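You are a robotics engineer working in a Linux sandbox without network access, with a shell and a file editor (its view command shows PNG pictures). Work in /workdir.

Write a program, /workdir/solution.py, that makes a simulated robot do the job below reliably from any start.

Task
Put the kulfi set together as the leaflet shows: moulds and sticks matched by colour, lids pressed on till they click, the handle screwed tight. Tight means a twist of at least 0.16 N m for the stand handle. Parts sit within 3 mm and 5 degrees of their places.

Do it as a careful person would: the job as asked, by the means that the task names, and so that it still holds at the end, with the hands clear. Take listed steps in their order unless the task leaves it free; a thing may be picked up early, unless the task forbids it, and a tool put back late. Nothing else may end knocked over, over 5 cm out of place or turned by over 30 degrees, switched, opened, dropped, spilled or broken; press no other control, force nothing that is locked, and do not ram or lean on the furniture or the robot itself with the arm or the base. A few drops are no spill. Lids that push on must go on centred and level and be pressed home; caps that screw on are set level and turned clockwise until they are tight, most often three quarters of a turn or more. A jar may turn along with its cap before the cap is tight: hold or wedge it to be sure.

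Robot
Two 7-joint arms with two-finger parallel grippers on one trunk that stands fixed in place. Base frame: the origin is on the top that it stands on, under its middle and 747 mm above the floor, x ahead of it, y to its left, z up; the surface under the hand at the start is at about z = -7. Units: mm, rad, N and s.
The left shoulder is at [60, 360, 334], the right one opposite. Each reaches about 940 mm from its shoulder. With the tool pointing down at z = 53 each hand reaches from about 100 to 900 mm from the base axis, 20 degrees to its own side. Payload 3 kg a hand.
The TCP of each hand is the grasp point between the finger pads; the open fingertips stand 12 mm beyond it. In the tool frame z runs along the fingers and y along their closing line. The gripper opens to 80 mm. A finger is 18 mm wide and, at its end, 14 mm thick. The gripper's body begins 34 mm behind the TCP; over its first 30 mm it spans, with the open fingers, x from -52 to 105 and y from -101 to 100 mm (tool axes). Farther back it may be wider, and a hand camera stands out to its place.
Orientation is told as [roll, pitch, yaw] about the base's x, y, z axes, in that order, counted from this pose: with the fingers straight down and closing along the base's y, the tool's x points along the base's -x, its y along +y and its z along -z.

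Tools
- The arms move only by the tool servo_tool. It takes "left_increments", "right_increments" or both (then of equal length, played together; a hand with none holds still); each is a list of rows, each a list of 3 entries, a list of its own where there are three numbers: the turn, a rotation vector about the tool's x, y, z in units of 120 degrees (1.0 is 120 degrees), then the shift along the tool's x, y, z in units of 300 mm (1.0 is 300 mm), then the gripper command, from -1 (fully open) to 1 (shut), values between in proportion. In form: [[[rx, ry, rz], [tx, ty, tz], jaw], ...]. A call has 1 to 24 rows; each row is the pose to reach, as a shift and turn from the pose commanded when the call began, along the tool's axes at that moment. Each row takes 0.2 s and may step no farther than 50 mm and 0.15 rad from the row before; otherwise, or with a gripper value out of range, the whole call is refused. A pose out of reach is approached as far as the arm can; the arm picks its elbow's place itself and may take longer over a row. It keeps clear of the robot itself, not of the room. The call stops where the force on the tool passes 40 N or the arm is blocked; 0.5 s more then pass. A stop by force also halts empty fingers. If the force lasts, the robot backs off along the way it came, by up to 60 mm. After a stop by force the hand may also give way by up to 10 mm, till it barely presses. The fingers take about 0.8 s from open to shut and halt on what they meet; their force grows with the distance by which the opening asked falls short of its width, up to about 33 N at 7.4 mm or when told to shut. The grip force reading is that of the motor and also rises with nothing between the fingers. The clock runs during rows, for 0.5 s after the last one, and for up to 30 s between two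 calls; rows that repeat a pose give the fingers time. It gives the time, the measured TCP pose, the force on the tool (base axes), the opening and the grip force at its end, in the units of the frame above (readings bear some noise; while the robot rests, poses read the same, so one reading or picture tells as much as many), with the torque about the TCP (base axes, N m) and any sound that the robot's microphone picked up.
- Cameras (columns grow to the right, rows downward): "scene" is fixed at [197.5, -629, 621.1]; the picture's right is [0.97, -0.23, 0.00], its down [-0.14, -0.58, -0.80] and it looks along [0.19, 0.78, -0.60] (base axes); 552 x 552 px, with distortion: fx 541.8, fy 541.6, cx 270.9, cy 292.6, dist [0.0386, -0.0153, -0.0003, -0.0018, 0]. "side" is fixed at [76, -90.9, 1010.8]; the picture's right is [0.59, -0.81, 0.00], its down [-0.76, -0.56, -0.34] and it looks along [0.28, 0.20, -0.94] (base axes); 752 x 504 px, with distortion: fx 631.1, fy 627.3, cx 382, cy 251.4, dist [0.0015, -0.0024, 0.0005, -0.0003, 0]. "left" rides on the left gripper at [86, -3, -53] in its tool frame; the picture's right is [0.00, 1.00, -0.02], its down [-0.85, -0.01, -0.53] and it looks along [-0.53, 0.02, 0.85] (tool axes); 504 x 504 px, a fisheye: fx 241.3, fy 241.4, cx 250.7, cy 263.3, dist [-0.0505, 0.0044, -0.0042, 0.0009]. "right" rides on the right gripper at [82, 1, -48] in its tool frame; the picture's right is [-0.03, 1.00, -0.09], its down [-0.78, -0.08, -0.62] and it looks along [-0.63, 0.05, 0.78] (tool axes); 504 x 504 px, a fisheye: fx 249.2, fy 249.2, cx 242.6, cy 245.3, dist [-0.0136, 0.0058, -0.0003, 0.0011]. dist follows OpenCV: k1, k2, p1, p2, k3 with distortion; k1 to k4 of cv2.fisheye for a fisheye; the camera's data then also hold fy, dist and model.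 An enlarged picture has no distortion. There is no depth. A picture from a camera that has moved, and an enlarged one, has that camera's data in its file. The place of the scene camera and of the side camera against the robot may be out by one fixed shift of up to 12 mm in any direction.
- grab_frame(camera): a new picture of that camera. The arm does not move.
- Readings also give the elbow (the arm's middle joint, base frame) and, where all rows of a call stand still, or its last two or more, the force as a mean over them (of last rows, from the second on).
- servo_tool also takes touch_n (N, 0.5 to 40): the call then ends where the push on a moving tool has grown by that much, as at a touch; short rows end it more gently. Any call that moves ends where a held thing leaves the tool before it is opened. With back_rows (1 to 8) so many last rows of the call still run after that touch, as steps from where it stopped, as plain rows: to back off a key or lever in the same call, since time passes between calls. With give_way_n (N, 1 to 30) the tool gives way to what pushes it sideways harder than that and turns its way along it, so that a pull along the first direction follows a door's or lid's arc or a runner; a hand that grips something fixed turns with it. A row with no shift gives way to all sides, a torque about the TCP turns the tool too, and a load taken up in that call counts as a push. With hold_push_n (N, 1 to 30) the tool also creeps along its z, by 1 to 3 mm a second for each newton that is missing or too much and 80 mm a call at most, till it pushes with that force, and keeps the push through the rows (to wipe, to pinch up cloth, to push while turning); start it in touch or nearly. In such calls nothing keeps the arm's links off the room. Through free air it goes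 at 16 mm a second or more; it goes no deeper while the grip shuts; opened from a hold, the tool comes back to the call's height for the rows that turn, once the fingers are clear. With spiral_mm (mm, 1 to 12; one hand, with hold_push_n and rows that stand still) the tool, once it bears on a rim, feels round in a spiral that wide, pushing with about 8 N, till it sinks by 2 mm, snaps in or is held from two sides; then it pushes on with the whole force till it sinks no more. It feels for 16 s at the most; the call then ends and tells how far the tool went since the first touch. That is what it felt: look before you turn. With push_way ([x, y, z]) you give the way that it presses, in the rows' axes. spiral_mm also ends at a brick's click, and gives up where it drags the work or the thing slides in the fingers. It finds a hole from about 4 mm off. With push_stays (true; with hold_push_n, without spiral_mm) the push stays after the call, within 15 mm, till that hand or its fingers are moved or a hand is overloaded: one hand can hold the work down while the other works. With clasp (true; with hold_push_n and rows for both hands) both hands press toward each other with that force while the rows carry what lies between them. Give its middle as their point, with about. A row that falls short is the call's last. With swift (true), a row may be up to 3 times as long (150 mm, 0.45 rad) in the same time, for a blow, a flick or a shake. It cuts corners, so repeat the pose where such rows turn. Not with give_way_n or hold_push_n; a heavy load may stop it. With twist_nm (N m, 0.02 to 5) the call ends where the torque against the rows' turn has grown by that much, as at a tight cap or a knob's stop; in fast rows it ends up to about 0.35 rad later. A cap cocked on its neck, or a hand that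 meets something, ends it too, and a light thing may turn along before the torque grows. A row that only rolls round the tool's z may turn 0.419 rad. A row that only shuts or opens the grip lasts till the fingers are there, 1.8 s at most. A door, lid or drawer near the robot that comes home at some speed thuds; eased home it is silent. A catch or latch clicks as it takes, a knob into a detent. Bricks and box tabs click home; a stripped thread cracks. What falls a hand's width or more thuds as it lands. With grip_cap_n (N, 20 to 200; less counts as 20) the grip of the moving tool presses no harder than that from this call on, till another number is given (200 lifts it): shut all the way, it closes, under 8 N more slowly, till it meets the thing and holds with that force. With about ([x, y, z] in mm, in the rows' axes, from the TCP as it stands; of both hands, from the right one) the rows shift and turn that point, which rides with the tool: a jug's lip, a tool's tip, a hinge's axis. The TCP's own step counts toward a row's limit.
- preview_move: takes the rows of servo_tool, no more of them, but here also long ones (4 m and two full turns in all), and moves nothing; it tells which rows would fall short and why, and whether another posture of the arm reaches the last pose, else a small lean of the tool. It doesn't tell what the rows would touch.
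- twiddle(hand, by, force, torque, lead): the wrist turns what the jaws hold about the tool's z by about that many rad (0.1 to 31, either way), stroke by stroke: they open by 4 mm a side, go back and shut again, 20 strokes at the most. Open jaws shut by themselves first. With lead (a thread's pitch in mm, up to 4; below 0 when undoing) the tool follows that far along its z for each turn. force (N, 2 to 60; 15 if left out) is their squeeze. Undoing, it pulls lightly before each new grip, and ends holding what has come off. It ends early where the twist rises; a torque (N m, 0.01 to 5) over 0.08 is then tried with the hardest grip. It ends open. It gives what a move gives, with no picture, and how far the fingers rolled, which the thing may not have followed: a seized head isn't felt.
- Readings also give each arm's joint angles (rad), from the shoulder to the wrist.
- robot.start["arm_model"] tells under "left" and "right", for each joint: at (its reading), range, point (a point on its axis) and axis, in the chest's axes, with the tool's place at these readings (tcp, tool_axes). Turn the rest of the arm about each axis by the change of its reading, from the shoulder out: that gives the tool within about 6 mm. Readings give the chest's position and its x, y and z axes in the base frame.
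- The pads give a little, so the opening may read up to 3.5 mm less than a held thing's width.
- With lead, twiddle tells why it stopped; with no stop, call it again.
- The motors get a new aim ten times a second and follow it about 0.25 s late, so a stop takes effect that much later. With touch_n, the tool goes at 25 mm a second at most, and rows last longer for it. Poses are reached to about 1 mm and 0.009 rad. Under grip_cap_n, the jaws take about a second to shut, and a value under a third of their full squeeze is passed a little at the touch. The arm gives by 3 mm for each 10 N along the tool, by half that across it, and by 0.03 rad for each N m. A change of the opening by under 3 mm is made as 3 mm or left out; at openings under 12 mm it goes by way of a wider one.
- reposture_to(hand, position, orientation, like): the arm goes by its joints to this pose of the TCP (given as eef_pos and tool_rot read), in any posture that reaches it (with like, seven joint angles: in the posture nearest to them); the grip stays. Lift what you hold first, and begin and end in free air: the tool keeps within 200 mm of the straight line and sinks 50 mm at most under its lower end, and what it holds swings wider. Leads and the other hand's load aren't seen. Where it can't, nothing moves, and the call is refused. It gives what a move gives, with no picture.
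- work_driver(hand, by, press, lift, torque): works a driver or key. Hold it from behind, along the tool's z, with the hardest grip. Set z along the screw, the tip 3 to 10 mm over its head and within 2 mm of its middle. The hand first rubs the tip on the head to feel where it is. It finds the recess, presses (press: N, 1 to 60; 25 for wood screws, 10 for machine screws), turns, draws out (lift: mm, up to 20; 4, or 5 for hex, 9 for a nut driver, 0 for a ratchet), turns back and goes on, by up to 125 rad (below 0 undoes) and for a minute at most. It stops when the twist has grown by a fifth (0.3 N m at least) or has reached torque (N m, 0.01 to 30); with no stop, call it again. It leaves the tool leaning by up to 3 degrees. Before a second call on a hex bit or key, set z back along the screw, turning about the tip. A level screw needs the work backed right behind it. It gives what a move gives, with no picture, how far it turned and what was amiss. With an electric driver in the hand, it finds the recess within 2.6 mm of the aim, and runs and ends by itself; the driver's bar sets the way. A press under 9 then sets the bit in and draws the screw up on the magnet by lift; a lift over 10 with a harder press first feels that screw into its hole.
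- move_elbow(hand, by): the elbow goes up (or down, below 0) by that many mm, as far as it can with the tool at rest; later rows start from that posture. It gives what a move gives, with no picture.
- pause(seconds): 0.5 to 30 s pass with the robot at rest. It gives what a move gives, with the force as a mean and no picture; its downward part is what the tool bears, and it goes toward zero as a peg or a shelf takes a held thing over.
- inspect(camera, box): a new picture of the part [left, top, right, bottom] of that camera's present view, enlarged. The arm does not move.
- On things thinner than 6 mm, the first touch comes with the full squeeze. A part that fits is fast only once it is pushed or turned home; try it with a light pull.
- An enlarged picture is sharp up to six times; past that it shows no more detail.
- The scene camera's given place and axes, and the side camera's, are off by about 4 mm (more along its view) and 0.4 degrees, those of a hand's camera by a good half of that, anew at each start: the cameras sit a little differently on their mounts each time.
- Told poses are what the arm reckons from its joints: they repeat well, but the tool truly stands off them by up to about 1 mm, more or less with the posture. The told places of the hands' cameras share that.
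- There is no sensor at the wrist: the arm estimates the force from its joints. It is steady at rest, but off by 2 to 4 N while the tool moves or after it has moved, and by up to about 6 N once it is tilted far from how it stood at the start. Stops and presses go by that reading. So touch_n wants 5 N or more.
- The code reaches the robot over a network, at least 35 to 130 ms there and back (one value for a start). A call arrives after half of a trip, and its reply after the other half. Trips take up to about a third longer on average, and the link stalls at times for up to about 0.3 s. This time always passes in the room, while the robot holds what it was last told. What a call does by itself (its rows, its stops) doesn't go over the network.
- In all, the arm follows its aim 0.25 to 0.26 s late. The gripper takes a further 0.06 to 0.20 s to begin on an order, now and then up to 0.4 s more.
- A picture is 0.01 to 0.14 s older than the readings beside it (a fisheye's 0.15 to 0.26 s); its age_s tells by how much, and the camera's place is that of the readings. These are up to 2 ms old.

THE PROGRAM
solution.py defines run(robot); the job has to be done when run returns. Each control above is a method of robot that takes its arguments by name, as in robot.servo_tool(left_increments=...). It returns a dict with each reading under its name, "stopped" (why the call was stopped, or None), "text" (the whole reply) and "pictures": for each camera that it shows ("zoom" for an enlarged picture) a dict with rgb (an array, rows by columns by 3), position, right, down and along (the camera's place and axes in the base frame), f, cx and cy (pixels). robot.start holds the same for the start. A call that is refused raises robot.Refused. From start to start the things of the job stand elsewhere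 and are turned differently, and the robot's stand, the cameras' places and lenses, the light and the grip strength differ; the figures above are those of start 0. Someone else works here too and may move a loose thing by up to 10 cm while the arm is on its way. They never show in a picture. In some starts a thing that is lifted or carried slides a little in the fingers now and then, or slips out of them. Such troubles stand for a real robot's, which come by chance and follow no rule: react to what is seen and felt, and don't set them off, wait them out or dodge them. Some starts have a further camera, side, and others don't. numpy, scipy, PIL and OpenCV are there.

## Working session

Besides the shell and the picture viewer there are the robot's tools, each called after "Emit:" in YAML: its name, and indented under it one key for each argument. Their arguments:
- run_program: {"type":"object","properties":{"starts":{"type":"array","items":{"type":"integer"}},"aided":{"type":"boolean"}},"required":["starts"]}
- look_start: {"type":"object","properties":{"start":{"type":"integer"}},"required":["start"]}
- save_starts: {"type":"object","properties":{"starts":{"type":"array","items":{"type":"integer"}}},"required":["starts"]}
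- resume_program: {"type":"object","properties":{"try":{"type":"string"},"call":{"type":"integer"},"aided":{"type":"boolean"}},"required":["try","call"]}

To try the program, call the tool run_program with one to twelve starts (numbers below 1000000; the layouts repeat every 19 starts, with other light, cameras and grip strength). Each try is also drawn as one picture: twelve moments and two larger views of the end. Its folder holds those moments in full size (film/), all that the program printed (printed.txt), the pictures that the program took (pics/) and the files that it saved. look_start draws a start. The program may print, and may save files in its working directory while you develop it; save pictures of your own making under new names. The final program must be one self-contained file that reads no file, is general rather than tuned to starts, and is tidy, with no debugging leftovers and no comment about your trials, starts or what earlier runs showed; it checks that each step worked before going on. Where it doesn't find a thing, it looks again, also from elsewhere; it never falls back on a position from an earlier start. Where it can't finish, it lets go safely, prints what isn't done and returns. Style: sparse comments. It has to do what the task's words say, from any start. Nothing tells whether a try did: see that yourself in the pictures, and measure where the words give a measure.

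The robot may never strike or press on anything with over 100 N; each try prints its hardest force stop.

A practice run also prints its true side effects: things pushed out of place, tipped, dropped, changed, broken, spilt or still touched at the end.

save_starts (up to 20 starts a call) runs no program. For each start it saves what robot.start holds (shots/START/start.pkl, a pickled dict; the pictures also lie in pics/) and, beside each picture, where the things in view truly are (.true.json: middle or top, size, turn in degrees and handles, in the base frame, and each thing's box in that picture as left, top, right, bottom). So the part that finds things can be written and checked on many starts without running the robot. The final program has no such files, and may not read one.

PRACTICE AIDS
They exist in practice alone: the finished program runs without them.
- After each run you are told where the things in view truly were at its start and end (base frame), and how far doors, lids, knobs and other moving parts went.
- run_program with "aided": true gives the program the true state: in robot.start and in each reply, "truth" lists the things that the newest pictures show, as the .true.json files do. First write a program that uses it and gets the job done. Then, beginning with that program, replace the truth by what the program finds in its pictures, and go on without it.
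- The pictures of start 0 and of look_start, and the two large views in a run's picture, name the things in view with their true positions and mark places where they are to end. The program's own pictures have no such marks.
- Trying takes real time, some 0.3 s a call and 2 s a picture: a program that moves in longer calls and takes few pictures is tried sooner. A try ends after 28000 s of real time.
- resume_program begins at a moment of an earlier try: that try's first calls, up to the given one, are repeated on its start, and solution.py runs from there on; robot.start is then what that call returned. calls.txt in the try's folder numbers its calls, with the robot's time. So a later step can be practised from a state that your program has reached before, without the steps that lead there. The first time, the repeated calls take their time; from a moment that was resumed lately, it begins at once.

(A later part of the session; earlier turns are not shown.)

Emit:
run_program:
  starts: [1000,1001,1002,1003,1004,1005,1006,1007,1008,1009]
  aided: false

```text
start 1000: the program ran to its end; ended at 1505 s after 879 calls; force stops 0; side effects: none; picture: runs/028_start1000/film.png
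truly, at the start (base frame, mm): kulfi stand middle [386.0, 130.0, 34.0], turned -89.0 degrees; yellow kulfi mould middle [371.0, -29.0, 37.0], turned 92.0 degrees; yellow kulfi stick middle [539.0, 465.0, 52.0], turned -100.0 degrees; green kulfi mould middle [368.0, -218.0, 37.0], turned 99.0 degrees; green kulfi stick middle [525.0, 385.0, 52.0], turned -100.0 degrees; pink kulfi mould middle [276.0, -210.0, 37.0], turned 48.0 degrees; pink kulfi stick middle [546.0, 506.0, 52.0], turned -100.0 degrees; yellow kulfi mould middle [289.0, -37.0, 37.0], turned -145.0 degrees; yellow kulfi stick middle [519.0, 344.0, 52.0], turned -100.0 degrees; green kulfi mould middle [345.0, -136.0, 37.0], turned -163.0 degrees; green kulfi stick middle [512.0, 304.0, 52.0], turned -100.0 degrees; pink kulfi mould middle [283.0, -136.0, 37.0], turned -43.0 degrees; pink kulfi stick middle [533.0, 424.0, 52.0], turned -100.0 degrees; stand handle middle [432.0, -182.0, 42.0], turned -148.0 degrees; mould lid middle [439.0, 401.0, 5.0], turned -38.0 degrees; mould lid middle [377.0, 519.0, 5.0], turned -109.0 degrees
truly, at the end (base frame, mm): kulfi stand middle [386.0, 127.0, 34.0], turned -90.0 degrees; yellow kulfi mould middle [386.0, 186.0, 40.0], turned 98.0 degrees; yellow kulfi stick middle [386.0, 68.0, 70.0], turned -105.0 degrees; green kulfi mould middle [335.0, 157.0, 40.0], turned 157.0 degrees; green kulfi stick middle [437.0, 97.0, 70.0], turned -88.0 degrees; pink kulfi mould middle [334.0, 98.0, 40.0], turned 176.0 degrees; pink kulfi stick middle [438.0, 155.0, 70.0], turned -143.0 degrees; yellow kulfi mould middle [386.0, 68.0, 40.0], turned -129.0 degrees; yellow kulfi stick middle [387.0, 186.0, 70.0], turned 122.0 degrees; green kulfi mould middle [437.0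, 97.0, 40.0], turned 121.0 degrees; green kulfi stick middle [336.0, 156.0, 70.0], turned 46.0 degrees; pink kulfi mould middle [438.0, 156.0, 40.0], turned -89.0 degrees; pink kulfi stick middle [334.0, 98.0, 70.0], turned -143.0 degrees; stand handle middle [386.0, 127.0, 107.0], turned -162.0 degrees; mould lid middle [386.0, 68.0, 80.0], turned -112.0 degrees; mould lid middle [438.0, 156.0, 80.0], turned -140.0 degrees
The kulfi set is assembled.

start 1001: the program ran to its end; ended at 1570 s after 929 calls; force stops 0; side effects: none; picture: runs/028_start1001/film.png
truly, at the start (base frame, mm): kulfi stand middle [313.0, 197.0, 39.0], turned -79.0 degrees; yellow kulfi mould middle [312.0, 465.0, 42.0], turned 65.0 degrees; yellow kulfi stick middle [459.0, -6.0, 60.0], turned -84.0 degrees; green kulfi mould middle [232.0, 471.0, 42.0], turned 11.0 degrees; green kulfi stick middle [468.0, -99.0, 60.0], turned -84.0 degrees; pink kulfi mould middle [214.0, 390.0, 42.0], turned -171.0 degrees; pink kulfi stick middle [454.0, 41.0, 60.0], turned -84.0 degrees; yellow kulfi mould middle [303.0, 389.0, 42.0], turned -49.0 degrees; yellow kulfi stick middle [472.0, -146.0, 60.0], turned -84.0 degrees; green kulfi mould middle [217.0, 572.0, 42.0], turned -19.0 degrees; green kulfi stick middle [477.0, -192.0, 60.0], turned -84.0 degrees; pink kulfi mould middle [284.0, 564.0, 42.0], turned 116.0 degrees; pink kulfi stick middle [463.0, -52.0, 60.0], turned -84.0 degrees; stand handle middle [411.0, 466.0, 48.0], turned 132.0 degrees; mould lid middle [379.0, -76.0, 7.0], turned 51.0 degrees; mould lid middle [252.0, 16.0, 7.0], turned -73.0 degrees
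truly, at the end (base frame, mm): kulfi stand middle [313.0, 197.0, 39.0], turned -79.0 degrees; yellow kulfi mould middle [327.0, 130.0, 47.0], turned -118.0 degrees; yellow kulfi stick middle [327.0, 130.0, 82.0], turned -70.0 degrees; green kulfi mould middle [248.0, 219.0, 47.0], turned -160.0 degrees; green kulfi stick middle [377.0, 174.0, 82.0], turned -109.0 degrees; pink kulfi mould middle [261.0, 153.0, 47.0], turned 92.0 degrees; pink kulfi stick middle [261.0, 153.0, 82.0], turned -22.0 degrees; yellow kulfi mould middle [300.0, 264.0, 47.0], turned 20.0 degrees; yellow kulfi stick middle [300.0, 264.0, 82.0], turned 0.0 degrees; green kulfi mould middle [377.0, 174.0, 47.0], turned -131.0 degrees; green kulfi stick middle [249.0, 220.0, 82.0], turned 15.0 degrees; pink kulfi mould middle [365.0, 241.0, 47.0], turned 76.0 degrees; pink kulfi stick middle [364.0, 241.0, 82.0], turned -67.0 degrees; stand handle middle [313.0, 197.0, 124.0], turned -49.0 degrees; mould lid middle [300.0, 264.0, 92.0], turned 166.0 degrees; mould lid middle [365.0, 241.0, 92.0], turned -59.0 degrees
The kulfi set is assembled.

start 1002: the program ran to its end; ended at 2070 s after 1272 calls; force stops 0; side effects: none; picture: runs/028_start1002/film.png
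truly, at the start (base frame, mm): kulfi stand middle [305.0, 163.0, 38.0], turned -81.0 degrees; yellow kulfi mould middle [360.0, 347.0, 41.0], turned -11.0 degrees; yellow kulfi stick middle [439.0, -12.0, 56.0], turned -79.0 degrees; green kulfi mould middle [302.0, 520.0, 41.0], turned 154.0 degrees; green kulfi stick middle [453.0, -93.0, 56.0], turned -79.0 degrees; pink kulfi mould middle [267.0, 353.0, 41.0], turned 146.0 degrees; pink kulfi stick middle [430.0, 28.0, 56.0], turned -79.0 degrees; yellow kulfi mould middle [264.0, 428.0, 41.0], turned 137.0 degrees; yellow kulfi stick middle [461.0, -132.0, 56.0], turned -79.0 degrees; green kulfi mould middle [396.0, 510.0, 41.0], turned 99.0 degrees; green kulfi stick middle [467.0, -174.0, 56.0], turned -79.0 degrees; pink kulfi mould middle [368.0, 432.0, 41.0], turned 157.0 degrees; pink kulfi stick middle [445.0, -53.0, 56.0], turned -79.0 degrees; stand handle middle [455.0, 366.0, 46.0], turned -133.0 degrees; mould lid middle [366.0, -86.0, 9.0], turned -90.0 degrees; mould lid middle [263.0, -38.0, 9.0], turned -95.0 degrees
truly, at the end (base frame, mm): kulfi stand middle [390.0, 176.0, 38.0], turned -93.0 degrees; yellow kulfi mould middle [388.0, 117.0, 44.0], turned -146.0 degrees; yellow kulfi stick middle [388.0, 117.0, 75.0], turned -95.0 degrees; green kulfi mould middle [339.0, 209.0, 44.0], turned 1.0 degrees; green kulfi stick middle [441.0, 144.0, 75.0], turned -66.0 degrees; pink kulfi mould middle [337.0, 149.0, 44.0], turned -179.0 degrees; pink kulfi stick middle [443.0, 204.0, 75.0], turned -83.0 degrees; yellow kulfi mould middle [394.0, 237.0, 44.0], turned 119.0 degrees; yellow kulfi stick middle [394.0, 237.0, 75.0], turned -75.0 degrees; green kulfi mould middle [441.0, 144.0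, 44.0], turned 0.0 degrees; green kulfi stick middle [339.0, 208.0, 75.0], turned 15.0 degrees; pink kulfi mould middle [444.0, 204.0, 44.0], turned 125.0 degrees; pink kulfi stick middle [338.0, 149.0, 75.0], turned -157.0 degrees; stand handle middle [390.0, 176.0, 112.0], turned 51.0 degrees; mould lid middle [388.0, 117.0, 84.0], turned 165.0 degrees; mould lid middle [394.0, 237.0, 84.0], turned -94.0 degrees
Looking again: the right arm did not get there (out of reach).
Looking again: the pink mould does not go in.
Looking again: the green mould is not where it was.
The kulfi set is assembled.

start 1003: the program ran to its end; ended at 1445 s after 872 calls; force stops 0; side effects: none; picture: runs/028_start1003/film.png
truly, at the start (base frame, mm): kulfi stand middle [353.0, 187.0, 43.0], turned -178.0 degrees; yellow kulfi mould middle [317.0, 482.0, 46.0], turned -57.0 degrees; yellow kulfi stick middle [476.0, -3.0, 63.0], turned -81.0 degrees; green kulfi mould middle [365.0, 392.0, 46.0], turned -140.0 degrees; green kulfi stick middle [490.0, -92.0, 63.0], turned -81.0 degrees; pink kulfi mould middle [223.0, 566.0, 46.0], turned 0.0 degrees; pink kulfi stick middle [469.0, 41.0, 63.0], turned -81.0 degrees; yellow kulfi mould middle [257.0, 463.0, 46.0], turned -30.0 degrees; yellow kulfi stick middle [497.0, -137.0, 63.0], turned -81.0 degrees; green kulfi mould middle [311.0, 569.0, 46.0], turned 142.0 degrees; green kulfi stick middle [504.0, -181.0, 63.0], turned -81.0 degrees; pink kulfi mould middle [255.0, 394.0, 46.0], turned 57.0 degrees; pink kulfi stick middle [483.0, -48.0, 63.0], turned -81.0 degrees; stand handle middle [429.0, 478.0, 51.0], turned 147.0 degrees; mould lid middle [397.0, -100.0, 12.0], turned 45.0 degrees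; mould lid middle [286.0, -28.0, 12.0], turned -99.0 degrees
truly, at the end (base frame, mm): kulfi stand middle [354.0, 187.0, 43.0], turned 178.0 degrees; yellow kulfi mould middle [419.0, 185.0, 50.0], turned -88.0 degrees; yellow kulfi stick middle [288.0, 187.0, 84.0], turned 71.0 degrees; green kulfi mould middle [319.0, 131.0, 50.0], turned 136.0 degrees; green kulfi stick middle [388.0, 242.0, 84.0], turned -118.0 degrees; pink kulfi mould middle [384.0, 130.0, 50.0], turned -67.0 degrees; pink kulfi stick middle [384.0, 129.0, 84.0], turned -75.0 degrees; yellow kulfi mould middle [288.0, 188.0, 50.0], turned -166.0 degrees; yellow kulfi stick middle [419.0, 185.0, 84.0], turned 41.0 degrees; green kulfi mould middle [388.0, 242.0, 50.0], turned 109.0 degrees; green kulfi stick middle [319.0, 132.0, 84.0], turned 105.0 degrees; pink kulfi mould middle [323.0, 244.0, 50.0], turned -79.0 degrees; pink kulfi stick middle [323.0, 244.0, 84.0], turned -38.0 degrees; stand handle middle [354.0, 187.0, 124.0], turned -22.0 degrees; mould lid middle [323.0, 244.0, 94.0], turned 97.0 degrees; mould lid middle [384.0, 130.0, 94.0], turned -68.0 degrees
The kulfi set is assembled.

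start 1004: the program ran to its end; ended at 1683 s after 1003 calls; force stops 1, the hardest at 40 N; side effects: none; picture: runs/028_start1004/film.png
truly, at the start (base frame, mm): kulfi stand middle [349.0, 120.0, 39.0], turned -83.0 degrees; yellow kulfi mould middle [314.0, -173.0, 42.0], turned -150.0 degrees; yellow kulfi stick middle [507.0, 499.0, 59.0], turned -93.0 degrees; green kulfi mould middle [260.0, -151.0, 42.0], turned 21.0 degrees; green kulfi stick middle [503.0, 412.0, 59.0], turned -93.0 degrees; pink kulfi mould middle [267.0, -234.0, 42.0], turned -57.0 degrees; pink kulfi stick middle [510.0, 543.0, 59.0], turned -93.0 degrees; yellow kulfi mould middle [332.0, -72.0, 42.0], turned 90.0 degrees; yellow kulfi stick middle [502.0, 368.0, 59.0], turned -93.0 degrees; green kulfi mould middle [283.0, -35.0, 42.0], turned -104.0 degrees; green kulfi stick middle [499.0, 325.0, 59.0], turned -93.0 degrees; pink kulfi mould middle [332.0, -270.0, 42.0], turned 84.0 degrees; pink kulfi stick middle [505.0, 455.0, 59.0], turned -93.0 degrees; stand handle middle [408.0, -186.0, 47.0], turned 149.0 degrees; mould lid middle [397.0, 424.0, 9.0], turned 100.0 degrees; mould lid middle [336.0, 535.0, 9.0], turned -84.0 degrees
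truly, at the end (base frame, mm): kulfi stand middle [349.0, 119.0, 39.0], turned -83.0 degrees; yellow kulfi mould middle [341.0, 182.0, 46.0], turned -22.0 degrees; yellow kulfi stick middle [357.0, 56.0, 79.0], turned 113.0 degrees; green kulfi mould middle [291.0, 144.0, 46.0], turned 171.0 degrees; green kulfi stick middle [407.0, 94.0, 79.0], turned -71.0 degrees; pink kulfi mould middle [401.0, 157.0, 46.0], turned -116.0 degrees; pink kulfi stick middle [401.0, 157.0, 79.0], turned -106.0 degrees; yellow kulfi mould middle [357.0, 57.0, 46.0], turned 23.0 degrees; yellow kulfi stick middle [342.0, 182.0, 79.0], turned -161.0 degrees; green kulfi mould middle [407.0, 94.0, 46.0], turned -112.0 degrees; green kulfi stick middle [292.0, 144.0, 79.0], turned 102.0 degrees; pink kulfi mould middle [299.0, 82.0, 46.0], turned -71.0 degrees; pink kulfi stick middle [299.0, 82.0, 79.0], turned 158.0 degrees; stand handle middle [349.0, 119.0, 118.0], turned 114.0 degrees; mould lid middle [407.0, 94.0, 89.0], turned 40.0 degrees; mould lid middle [401.0, 157.0, 89.0], turned -114.0 degrees
Looking again: the right arm did not get there (stopped in row 22 (right hand): the force on the tool passed its limit at 40 N (the readings are from after the stop); the commanded pose is now the measured one).
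The kulfi set is assembled.

start 1005: the program ran to its end; ended at 1773 s after 1230 calls; force stops 0; side effects: none; picture: runs/028_start1005/film.png
truly, at the start (base frame, mm): kulfi stand middle [304.0, -117.0, 34.0], turned 75.0 degrees; yellow kulfi mould middle [291.0, -273.0, 37.0], turned 159.0 degrees; yellow kulfi stick middle [462.0, 229.0, 53.0], turned -90.0 degrees; green kulfi mould middle [364.0, -300.0, 37.0], turned -153.0 degrees; green kulfi stick middle [463.0, 144.0, 53.0], turned -90.0 degrees; pink kulfi mould middle [257.0, -437.0, 37.0], turned 64.0 degrees; pink kulfi stick middle [461.0, 271.0, 53.0], turned -90.0 degrees; yellow kulfi mould middle [263.0, -349.0, 37.0], turned 47.0 degrees; yellow kulfi stick middle [462.0, 103.0, 53.0], turned -90.0 degrees; green kulfi mould middle [352.0, -448.0, 37.0], turned 122.0 degrees; green kulfi stick middle [462.0, 61.0, 53.0], turned -90.0 degrees; pink kulfi mould middle [349.0, -394.0, 37.0], turned 42.0 degrees; pink kulfi stick middle [463.0, 187.0, 53.0], turned -90.0 degrees; stand handle middle [425.0, -399.0, 42.0], turned 139.0 degrees; mould lid middle [409.0, 157.0, 5.0], turned -69.0 degrees; mould lid middle [280.0, 234.0, 5.0], turned 114.0 degrees
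truly, at the end (base frame, mm): kulfi stand middle [303.0, -115.0, 34.0], turned 72.0 degrees; yellow kulfi mould middle [284.0, -173.0, 41.0], turned 2.0 degrees; yellow kulfi stick middle [284.0, -173.0, 72.0], turned -121.0 degrees; green kulfi mould middle [344.0, -161.0, 41.0], turned -168.0 degrees; green kulfi stick middle [344.0, -160.0, 72.0], turned -53.0 degrees; pink kulfi mould middle [242.0, -127.0, 41.0], turned -154.0 degrees; pink kulfi stick middle [362.0, -103.0, 72.0], turned -90.0 degrees; yellow kulfi mould middle [321.0, -57.0, 41.0], turned 142.0 degrees; yellow kulfi stick middle [322.0, -58.0, 72.0], turned -30.0 degrees; green kulfi mould middle [262.0, -70.0, 41.0], turned -13.0 degrees; green kulfi stick middle [263.0, -71.0, 72.0], turned 118.0 degrees; pink kulfi mould middle [362.0, -102.0, 41.0], turned 100.0 degrees; pink kulfi stick middle [243.0, -127.0, 72.0], turned 155.0 degrees; stand handle middle [303.0, -115.0, 110.0], turned 62.0 degrees; mould lid middle [262.0, -70.0, 82.0], turned -88.0 degrees; mould lid middle [284.0, -173.0, 82.0], turned 28.0 degrees
Looking again: the white lid is not where it was.
The kulfi set is assembled.

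start 1006: the program ran to its end; ended at 1787 s after 1022 calls; force stops 0; side effects: none; picture: runs/028_start1006/film.png
truly, at the start (base frame, mm): kulfi stand middle [340.0, 130.0, 44.0], turned -99.0 degrees; yellow kulfi mould middle [269.0, 384.0, 47.0], turned -133.0 degrees; yellow kulfi stick middle [487.0, -82.0, 64.0], turned -89.0 degrees; green kulfi mould middle [302.0, 476.0, 47.0], turned -79.0 degrees; green kulfi stick middle [490.0, -173.0, 64.0], turned -89.0 degrees; pink kulfi mould middle [294.0, 319.0, 47.0], turned 90.0 degrees; pink kulfi stick middle [486.0, -34.0, 64.0], turned -89.0 degrees; yellow kulfi mould middle [370.0, 467.0, 47.0], turned -12.0 degrees; yellow kulfi stick middle [491.0, -220.0, 64.0], turned -89.0 degrees; green kulfi mould middle [360.0, 324.0, 47.0], turned 142.0 degrees; green kulfi stick middle [491.0, -268.0, 64.0], turned -89.0 degrees; pink kulfi mould middle [377.0, 382.0, 47.0], turned 105.0 degrees; pink kulfi stick middle [488.0, -128.0, 64.0], turned -89.0 degrees; stand handle middle [467.0, 346.0, 52.0], turned -154.0 degrees; mould lid middle [401.0, -164.0, 12.0], turned -129.0 degrees; mould lid middle [274.0, -73.0, 12.0], turned 164.0 degrees
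truly, at the end (base frame, mm): kulfi stand middle [339.0, 130.0, 44.0], turned -99.0 degrees; yellow kulfi mould middle [349.0, 197.0, 51.0], turned -130.0 degrees; yellow kulfi stick middle [328.0, 63.0, 86.0], turned -126.0 degrees; green kulfi mould middle [392.0, 89.0, 51.0], turned 153.0 degrees; green kulfi stick middle [286.0, 173.0, 86.0], turned 4.0 degrees; pink kulfi mould middle [276.0, 105.0, 51.0], turned 7.0 degrees; pink kulfi stick middle [276.0, 105.0, 86.0], turned 55.0 degrees; yellow kulfi mould middle [328.0, 63.0, 51.0], turned -31.0 degrees; yellow kulfi stick middle [349.0, 196.0, 86.0], turned -82.0 degrees; green kulfi mould middle [286.0, 172.0, 51.0], turned 7.0 degrees; green kulfi stick middle [392.0, 89.0, 86.0], turned -113.0 degrees; pink kulfi mould middle [403.0, 154.0, 51.0], turned 44.0 degrees; pink kulfi stick middle [402.0, 154.0, 86.0], turned -83.0 degrees; stand handle middle [339.0, 130.0, 127.0], turned -78.0 degrees; mould lid middle [349.0, 197.0, 96.0], turned -96.0 degrees; mould lid middle [392.0, 89.0, 96.0], turned -137.0 degrees
Looking again: the yellow mould is not where it was.
Looking again: the yellow mould is not where it was.
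The kulfi set is assembled.

start 1007: the program ran to its end; ended at 1467 s after 872 calls; force stops 0; side effects: none; picture: runs/028_start1007/film.png
truly, at the start (base frame, mm): kulfi stand middle [300.0, 173.0, 35.0], turned -106.0 degrees; yellow kulfi mould middle [272.0, 309.0, 38.0], turned -29.0 degrees; yellow kulfi stick middle [455.0, -49.0, 53.0], turned -94.0 degrees; green kulfi mould middle [385.0, 516.0, 38.0], turned 75.0 degrees; green kulfi stick middle [451.0, -135.0, 53.0], turned -94.0 degrees; pink kulfi mould middle [253.0, 530.0, 38.0], turned -145.0 degrees; pink kulfi stick middle [459.0, -8.0, 53.0], turned -94.0 degrees; yellow kulfi mould middle [263.0, 432.0, 38.0], turned -12.0 degrees; yellow kulfi stick middle [448.0, -176.0, 53.0], turned -94.0 degrees; green kulfi mould middle [361.0, 348.0, 38.0], turned -81.0 degrees; green kulfi stick middle [445.0, -219.0, 53.0], turned -94.0 degrees; pink kulfi mould middle [412.0, 418.0, 38.0], turned 82.0 degrees; pink kulfi stick middle [454.0, -91.0, 53.0], turned -94.0 degrees; stand handle middle [465.0, 389.0, 43.0], turned 29.0 degrees; mould lid middle [347.0, -88.0, 5.0], turned -54.0 degrees; mould lid middle [260.0, -33.0, 5.0], turned -8.0 degrees
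truly, at the end (base frame, mm): kulfi stand middle [299.0, 173.0, 35.0], turned -106.0 degrees; yellow kulfi mould middle [282.0, 113.0, 41.0], turned -128.0 degrees; yellow kulfi stick middle [317.0, 232.0, 73.0], turned -86.0 degrees; green kulfi mould middle [342.0, 129.0, 41.0], turned -29.0 degrees; green kulfi stick middle [343.0, 128.0, 73.0], turned -41.0 degrees; pink kulfi mould middle [240.0, 158.0, 41.0], turned 76.0 degrees; pink kulfi stick middle [359.0, 187.0, 73.0], turned -90.0 degrees; yellow kulfi mould middle [317.0, 232.0, 41.0], turned -19.0 degrees; yellow kulfi stick middle [283.0, 114.0, 73.0], turned 110.0 degrees; green kulfi mould middle [257.0, 217.0, 41.0], turned 130.0 degrees; green kulfi stick middle [257.0, 217.0, 73.0], turned -32.0 degrees; pink kulfi mould middle [359.0, 188.0, 41.0], turned 44.0 degrees; pink kulfi stick middle [240.0, 158.0, 73.0], turned 30.0 degrees; stand handle middle [299.0, 173.0, 111.0], turned -153.0 degrees; mould lid middle [257.0, 217.0, 82.0], turned 14.0 degrees; mould lid middle [359.0, 188.0, 82.0], turned -27.0 degrees
The kulfi set is assembled.

start 1008: the program ran to its end; ended at 1524 s after 905 calls; force stops 0; side effects: none; picture: runs/028_start1008/film.png
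truly, at the start (base frame, mm): kulfi stand middle [282.0, 198.0, 41.0], turned 96.0 degrees; yellow kulfi mould middle [253.0, 457.0, 45.0], turned -45.0 degrees; yellow kulfi stick middle [462.0, -22.0, 62.0], turned -89.0 degrees; green kulfi mould middle [343.0, 555.0, 45.0], turned 39.0 degrees; green kulfi stick middle [461.0, -114.0, 62.0], turned -89.0 degrees; pink kulfi mould middle [375.0, 441.0, 45.0], turned 137.0 degrees; pink kulfi stick middle [459.0, 24.0, 62.0], turned -89.0 degrees; yellow kulfi mould middle [341.0, 364.0, 45.0], turned -132.0 degrees; yellow kulfi stick middle [464.0, -159.0, 62.0], turned -89.0 degrees; green kulfi mould middle [283.0, 379.0, 45.0], turned 61.0 degrees; green kulfi stick middle [466.0, -208.0, 62.0], turned -89.0 degrees; pink kulfi mould middle [284.0, 546.0, 45.0], turned 127.0 degrees; pink kulfi stick middle [461.0, -69.0, 62.0], turned -89.0 degrees; stand handle middle [465.0, 431.0, 50.0], turned -21.0 degrees; mould lid middle [383.0, -102.0, 9.0], turned -92.0 degrees; mould lid middle [268.0, -6.0, 9.0], turned 84.0 degrees
truly, at the end (base frame, mm): kulfi stand middle [282.0, 198.0, 41.0], turned 96.0 degrees; yellow kulfi mould middle [276.0, 266.0, 49.0], turned -53.0 degrees; yellow kulfi stick middle [462.0, -22.0, 62.0], turned -89.0 degrees; green kulfi mould middle [344.0, 170.0, 49.0], turned -64.0 degrees; green kulfi stick middle [249.0, -35.0, 62.0], turned -135.0 degrees; pink kulfi mould middle [337.0, 238.0, 49.0], turned 116.0 degrees; pink kulfi stick middle [228.0, 159.0, 83.0], turned 48.0 degrees; yellow kulfi mould middle [289.0, 130.0, 49.0], turned 100.0 degrees; yellow kulfi stick middle [464.0, -159.0, 62.0], turned -89.0 degrees; green kulfi mould middle [220.0, 225.0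, 49.0], turned 40.0 degrees; green kulfi stick middle [466.0, -208.0, 62.0], turned -89.0 degrees; pink kulfi mould middle [228.0, 159.0, 49.0], turned -31.0 degrees; pink kulfi stick middle [336.0, 238.0, 83.0], turned -132.0 degrees; stand handle middle [282.0, 198.0, 125.0], turned 119.0 degrees; mould lid middle [337.0, 238.0, 94.0], turned -105.0 degrees; mould lid middle [344.0, 170.0, 94.0], turned 39.0 degrees
Looking again: the white lid is not where it was.
Looking again: the right arm did not get there (out of reach).
Looking again: reposture_to was refused: it found no way there; nothing moved.
Looking again: reposture_to was refused: it found no way there; nothing moved.
Looking again: reposture_to was refused: it found no way there; nothing moved.
Looking again: reposture_to was refused: it found no way there; nothing moved.
Looking again: reposture_to was refused: it found no way there; nothing moved.
Not done: yellow stick, green stick, yellow stick, green stick.

start 1009: the program ran to its end; ended at 1545 s after 933 calls; force stops 0; side effects: none; picture: runs/028_start1009/film.png
truly, at the start (base frame, mm): kulfi stand middle [389.0, 212.0, 46.0], turned -69.0 degrees; yellow kulfi mould middle [407.0, 463.0, 48.0], turned -60.0 degrees; yellow kulfi stick middle [446.0, -23.0, 66.0], turned -89.0 degrees; green kulfi mould middle [310.0, 484.0, 48.0], turned -74.0 degrees; green kulfi stick middle [448.0, -118.0, 66.0], turned -89.0 degrees; pink kulfi mould middle [277.0, 568.0, 48.0], turned -70.0 degrees; pink kulfi stick middle [445.0, 24.0, 66.0], turned -89.0 degrees; yellow kulfi mould middle [315.0, 391.0, 48.0], turned -79.0 degrees; yellow kulfi stick middle [449.0, -165.0, 66.0], turned -89.0 degrees; green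 kulfi mould middle [378.0, 579.0, 48.0], turned -92.0 degrees; green kulfi stick middle [450.0, -212.0, 66.0], turned -89.0 degrees; pink kulfi mould middle [380.0, 375.0, 48.0], turned -131.0 degrees; pink kulfi stick middle [447.0, -71.0, 66.0], turned -89.0 degrees; stand handle middle [485.0, 441.0, 54.0], turned -81.0 degrees; mould lid middle [326.0, -91.0, 13.0], turned -115.0 degrees; mould lid middle [235.0, -7.0, 13.0], turned 151.0 degrees
truly, at the end (base frame, mm): kulfi stand middle [389.0, 212.0, 46.0], turned -69.0 degrees; yellow kulfi mould middle [364.0, 276.0, 53.0], turned 101.0 degrees; yellow kulfi stick middle [414.0, 147.0, 88.0], turned -75.0 degrees; green kulfi mould middle [321.0, 224.0, 53.0], turned 142.0 degrees; green kulfi stick middle [457.0, 202.0, 88.0], turned -74.0 degrees; pink kulfi mould middle [346.0, 160.0, 53.0], turned 162.0 degrees; pink kulfi stick middle [347.0, 160.0, 88.0], turned -45.0 degrees; yellow kulfi mould middle [413.0, 148.0, 53.0], turned -65.0 degrees; yellow kulfi stick middle [364.0, 275.0, 88.0], turned -68.0 degrees; green kulfi mould middle [457.0, 202.0, 53.0], turned 177.0 degrees; green kulfi stick middle [321.0, 225.0, 88.0], turned -80.0 degrees; pink kulfi mould middle [433.0, 265.0, 53.0], turned -125.0 degrees; pink kulfi stick middle [434.0, 265.0, 88.0], turned -38.0 degrees; stand handle middle [389.0, 212.0, 130.0], turned 59.0 degrees; mould lid middle [433.0, 265.0, 99.0], turned -49.0 degrees; mould lid middle [457.0, 202.0, 99.0], turned 173.0 degrees
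Looking again: the yellow mould is not where it was.
The kulfi set is assembled.
```

```bash
cd /workdir; ls runs/028_start1008 | head; cat dev/c_arm.py
```

```text
calls.txt
film
film.png
pics
printed.txt
solution.py
class Chain:
    """An arm's joints. It tells which poses the arm reaches with its elbow up."""

    def __init__(self, model, chest):
        self.home = np.array(model["at"])
        self.low, self.high = np.array(model["range"]).T
        self.points, self.lines = np.array(model["point"]) + chest, unit(np.array(model["axis"]))
        self.tcp, self.tool = np.array(model["tcp"]) + chest, np.array(model["tool_axes"]).T
        self.shoulder = self.points[0]
        self.neutral = np.array([0, 0.1, 0, 2.2, 0, 0.9, (self.low[6] + self.high[6]) / 2])

    def forward(self, joints):
        """Tool places and axes, and the joints' points and lines, for rows of joint angles."""
        rotation, shift = np.tile(np.eye(3), (len(joints), 1, 1)), np.zeros((len(joints), 3))
        points, lines = [], []
        for point, line, angles in zip(self.points, self.lines, (joints - self.home).T):
            points.append(rotation @ point + shift)
            lines.append(rotation @ line)
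            rotation = rotation @ turn(np.outer(angles, line))
            shift = points[-1] - rotation @ point
        return rotation @ self.tcp + shift, rotation @ self.tool, np.stack(points, 1), np.stack(lines, 1)

    def inverse(self, places, axes):
        """Joint angles for the poses, and the ease of each: below 0 is out of reach, 1 is far from all limits."""
        centring = np.array([0, 0, 40, 0, 10, 0])
        aim = places - 200 * axes[:, :, 2] - self.shoulder
        joints = np.tile(self.neutral, (len(places), 1))
        joints[:, 0] = self.lines[0, 2] * np.arctan2(aim[:, 1], aim[:, 0])
        for _ in range(14):
            place, tool, points, lines = self.forward(joints)
            miss = np.c_[places - place, 200 * (axes - tool)[:, :, 2]]
            slopes = np.dstack([np.cross(lines, place[:, None] - points),
                                200 * np.cross(lines, tool[:, None, :, 2])])[:, :6]
            pull = slopes @ miss[..., None] - (centring * joints[:, :6])[..., None]
            step = np.linalg.solve(slopes @ slopes.swapaxes(1, 2) + np.diag(centring + 5), pull)[..., 0]
            joints[:, :6] += step / np.maximum(np.abs(step).max(1, keepdims=True) / 0.4, 1)
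        rest = tool.swapaxes(1, 2) @ axes
        joints[:, 6] += np.arctan2(rest[:, 1, 0], rest[:, 0, 0]) * np.sign(self.lines[6] @ self.tool[:, 2])
        wrist = np.linalg.norm(points[:, 5] - self.shoulder, axis=1)
        spare = np.minimum(joints - self.low, self.high - joints)
        ease = np.min([(wrist - 224) / 40, (680 - wrist) / 50, (joints[:, 5] + 0.2) / 0.3, (joints[:, 1] + 0.95) / 0.2,
                       (0.7 - np.abs(joints[:, 2])) / 0.3, (1.4 - np.abs(joints[:, 4])) / 0.5,
                       (spare[:, [0, 1, 6]].min(1) - 0.3) / 0.4], axis=0)
        return joints, np.where(np.linalg.norm(miss, axis=1) < 1, np.minimum(ease, 1), -1)

    def wrist_points(self, joints):
        """The middles of balls that hold the wrist's housings and the forearm's end."""
        _, _, points, lines = self.forward(joints)
        offsets = self.lines[0, 2] * np.array([[0, 0], [0, 70], [-80, 65], [-170, 20]])
        return points[:, 5:6] + offsets @ lines[:, 4:6]


def picture_pose(picture):
    axes = np.c_[picture["right"], picture["down"], picture["along"]]
    return np.array(picture["position"], float), turn(rotvec(axes))


class Arm:
    """One arm with its gripper and camera. `place` and `axes` follow the pose that is commanded."""

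    def __init__(self, robot, side):
        self.robot, self.side = robot, side
        self.chain = Chain(robot.start["arm_model"][side], np.array(robot.start["chest position"]))
        self.outward = np.sign(self.chain.shoulder[1])
        self.read(robot.start)
        self.place, self.axes = self.measured
        self.opening = 80.0
        self.held = self.grip = self.other = None
        self.rest_place = self.chain.shoulder + 480 * X
        self.clicked = False
        self.lens = robot.start["pictures"][side]
        position, axes = picture_pose(self.lens)
        self.eye, self.eye_axes = self.axes.T @ (position - self.place), self.axes.T @ axes
        self.eye_error, self.greys = np.zeros(6), []

    def read(self, reply):
        self.reply = reply
        self.measured = (np.array(reply[self.side + "_eef_pos"], float),
                         Rotation.from_euler("xyz", reply[self.side + "_tool_rot"]).as_matrix() @ TOOL_DOWN)
        self.width, self.joints = reply[self.side + "_width"], np.array(reply[self.side + "_joint angles"])

    def call(self, control, **arguments):
        try:
            self.read(getattr(self.robot, control)(**arguments))
        except self.robot.Refused as refusal:
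            raise Trouble(f"{control} was refused: {refusal}") from refusal
        self.clicked |= "snap" in self.reply["text"]
        if self.held and self.width < self.grip.width / 2:
            lost, self.held = self.held, None
            self.place, self.axes = self.measured
            raise Trouble(f"the {lost} slipped out of the fingers")

    @lru_cache(maxsize=None)
    def surface(self, opening):
        """Points on the fingers and on the rest of the hand, in the tool frame."""
        boxes = hand_boxes(opening)
        fingers = [box_points(low, high, 6) for low, high in boxes[:8]]
        rest = [box_points(low, high, 11) for low, high in boxes[8:]]
        housing = self.eye - 12 * self.eye_axes[:, 2]
        rest.append(housing + box_points(np.full(3, -14.0), np.full(3, 14.0), 7) @ self.eye_axes.T)
        rest += [box_points(point - 7, point + 7, 14) for point in np.linspace([30, 0, -92], housing, 7)]
        rest += [circle(-UP * back, UP, 50, 20)[0] for back in range(130, 261, 26)]
        return np.vstack(fingers), np.vstack(rest)

    def reach(self, places, axes):
        """Joint angles and ease for the poses, with the other arm at its rest place."""
        joints, ease = self.chain.inverse(places, axes)
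        other = np.linspace(self.other.chain.shoulder, self.other.rest_place, 3)
        for point, least in ((-207 * UP, [190, 190, 275]), (self.eye, [155, 120, 165]),
                             (100 * Y - 80 * UP, [140, 110, 160]), (-100 * Y - 80 * UP, [140, 110, 160])):
            away = np.linalg.norm(((places + axes @ point)[:, None] - other)[..., :2], axis=2)
            ease = np.minimum(ease, (away - least).min(1) / 30)
        return joints, ease

    def carried(self, pose=None):
        """The held part in the base frame."""
        place, axes = pose or (self.place, self.axes)
        return self.held.at(place + axes @ self.held.foot, axes @ self.held.axis)

    def attach(self, part, pose):
        place, axes = pose
        self.held = part.at(axes.T @ (part.foot - place), axes.T @ part.axis)

    def send(self, poses, **options):
        """Plays one call's rows. Tells whether it was stopped."""
        rows = [[(rotvec(self.axes.T @ axes) / np.radians(120)).tolist(),
                 (self.axes.T @ (place - self.place) / 300).tolist(), 1 - float(self.opening) / 40]
                for place, axes in poses]
        self.call("servo_tool", **{self.side + "_increments": rows}, **options)
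        stopped = bool(self.reply["stopped"])
        self.place, self.axes = self.measured if stopped else poses[-1]
        return stopped

    def line(self, place, axes, step=40.0):
        spin = rotvec(axes @ self.axes.T)
        count = int(1.5 * max(np.linalg.norm(place - self.place) / step, np.linalg.norm(spin) / 0.14)) + 1
        return [(self.place + share * (place - self.place), turn(share * spin) @ self.axes) for share in eased(count)]

    def follow(self, poses):
        """Moves through free air and checks that the hand arrived. If not, it backs away along its path."""
        path = [(self.place, self.axes)] + poses
        for first in range(0, len(poses), 22):
            self.send(poses[first:first + 22])
            why = self.reply["stopped"]
            shift, spin = self.measured[0] - self.place, rotvec(self.measured[1] @ self.axes.T)
            if why or np.linalg.norm(shift) > 8 or np.linalg.norm(spin) > 0.06:
                self.place, self.axes = self.measured
                gaps = [np.linalg.norm(place - self.place) + 100 * np.linalg.norm(axes - self.axes)
                        for place, axes in path]
                back = max([row for row in range(np.argmin(gaps)) if gaps[row] > 60], default=0)
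                self.send(self.line(*path[back])[:22])
                raise Trouble(f"the {self.side} arm did not get there ({why or 'out of reach'})")
            self.place, self.axes = self.place + 0.4 * shift, turn(0.3 * spin) @ self.axes

    def move(self, place, axes=None, step=40.0):
        self.follow(self.line(place, self.axes if axes is None else axes, step))

    def feel(self, place, force=8.0, gentle=0.0):
        """Goes straight to `place`, slowly over the last `gentle` mm. Tells whether a touch ended the move.

        The force is only an estimate, so an earlier touch has to be felt twice.
        """
        for _ in range(2):
            start, axes = self.place, self.axes
            length, way = np.linalg.norm(place - start), unit(place - start)
            quick = max(length - gentle, 0)
            marks = np.r_[np.linspace(0, quick, int(np.ceil(quick / 45)) + 1)[1:],
                          np.linspace(quick, length, min(int((length - quick) / 1.3), 15) + 2)[1:]]
            if not self.send([(start + mark * way, axes) for mark in marks], touch_n=force):
                return False
            self.place, self.axes = start + way * (way @ (self.measured[0] - start)), axes
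            if np.linalg.norm(place - self.place) < gentle + 1:
                break
        return True

    def sink(self, place):
        """Goes down to a place in free air, if it is above it. Tells whether the way was clear."""
        if self.place[2] > place[2] + 1:
            self.feel(place)
        return self.place[2] < place[2] + 9

    def twist(self):
        """How far the first and third joints have crept round against each other."""
        return min(abs(self.joints[2]), abs(self.joints[2] - self.joints[0]) / 2)

    def untwist(self):
        """Takes up the same pose with the elbow up."""
        joints = self.chain.inverse(self.place[None], self.axes[None])[0][0]
        self.call("reposture_to", hand=self.side, position=self.place.tolist(), like=joints.tolist(),
                  orientation=Rotation.from_matrix(self.axes @ TOOL_DOWN).as_euler("xyz").tolist())
        self.place, self.axes = self.measured

    def twiddle(self, angle, torque):
        self.call("twiddle", hand=self.side, by=angle, force=20, torque=torque, lead=THREAD_LEAD * np.sign(angle))
        (self.place, self.axes), self.opening = self.measured, self.width

    def set_jaws(self, opening):
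        self.opening = opening
        self.send([(self.place, self.axes)] * 2)

    def view(self, picture):
        position, axes = picture_pose(picture)
        tool = axes @ self.eye_axes.T
        return View(picture, position + axes @ self.eye_error[:3], axes @ turn(self.eye_error[3:]),
                    (position - tool @ self.eye, tool), self.width, np.median(self.greys, axis=0))

    def settle(self):
        self.call("pause", seconds=0.6)

    def look(self):
        """The camera's whole view, once the arm is still."""
        self.settle()
        self.lens = self.robot.grab_frame(camera=self.side)["pictures"][self.side]
        self.greys.append(unit(np.median(self.lens["rgb"][GRIPPER_IN_PICTURE].reshape(-1, 3), axis=0) + 1))
        return self.view(self.lens)

    def zoom(self, thing, margin=7):
        """An enlarged view of the thing."""
        place, axes = self.measured
        camera = Camera(self.lens, place + axes @ self.eye, axes @ self.eye_axes)
        pixels = camera.project(thing.hull()[:, None] + margin * np.vstack([np.eye(3), -np.eye(3)])).reshape(-1, 2)
        half = np.clip(np.ptp(pixels, axis=0).max() / 2, 36, 200)
        middle = np.clip((pixels.min(0) + pixels.max(0)) / 2, half, camera.size - half - 1)
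        box = [int(v) for v in np.r_[middle - half, middle + half]]
        return self.view(self.robot.inspect(camera=self.side, box=box)["pictures"]["zoom"])
```

```bash
cd /workdir && tail -40 runs/028_start1008/calls.txt | cut -c1-220; grep -n reposture runs/028_start100*/calls.txt | cut -c1-200 | head -40
```

```text
861 1431.5 s servo_tool
862 1434.1 s servo_tool
863 1436.9 s servo_tool
864 1438.1 s servo_tool
865 1439.5 s servo_tool
866 1444.7 s servo_tool
867 1446.8 s servo_tool
868 1447.6 s servo_tool
869 1448.5 s servo_tool
870 1453.5 s servo_tool
871 1456.3 s servo_tool
872 1457.1 s servo_tool
873 1458.0 s servo_tool
874 1463.0 s servo_tool
875 1466.0 s servo_tool
876 1466.8 s servo_tool
877 1467.7 s servo_tool
878 1472.7 s servo_tool
879 1475.7 s servo_tool
880 1476.5 s servo_tool
881 1477.4 s servo_tool
882 1482.4 s servo_tool
883 1485.5 s servo_tool
884 1486.3 s servo_tool
885 1488.5 s servo_tool
886 1493.5 s servo_tool
887 1496.9 s servo_tool
888 1497.7 s servo_tool
889 1502.5 s reposture_to
890 1503.3 s servo_tool
891 1507.7 s servo_tool
892 1509.7 s servo_tool
893 1511.4 s servo_tool
894 1512.4 s servo_tool
895 1513.9 s servo_tool
896 1515.7 s servo_tool
897 1516.5 s servo_tool
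898 1521.5 s servo_tool
899 1523.3 s servo_tool
900 1524.1 s servo_tool
runs/028_start1000/calls.txt:133:133 200.9 s reposture_to
runs/028_start1001/calls.txt:320:320 593.7 s reposture_to
runs/028_start1003/calls.txt:429:429 743.0 s reposture_to
runs/028_start1004/calls.txt:528:528 938.9 s reposture_to
runs/028_start1008/calls.txt:889:889 1502.5 s reposture_to
runs/028_start1009/calls.txt:303:303 532.5 s reposture_to
```

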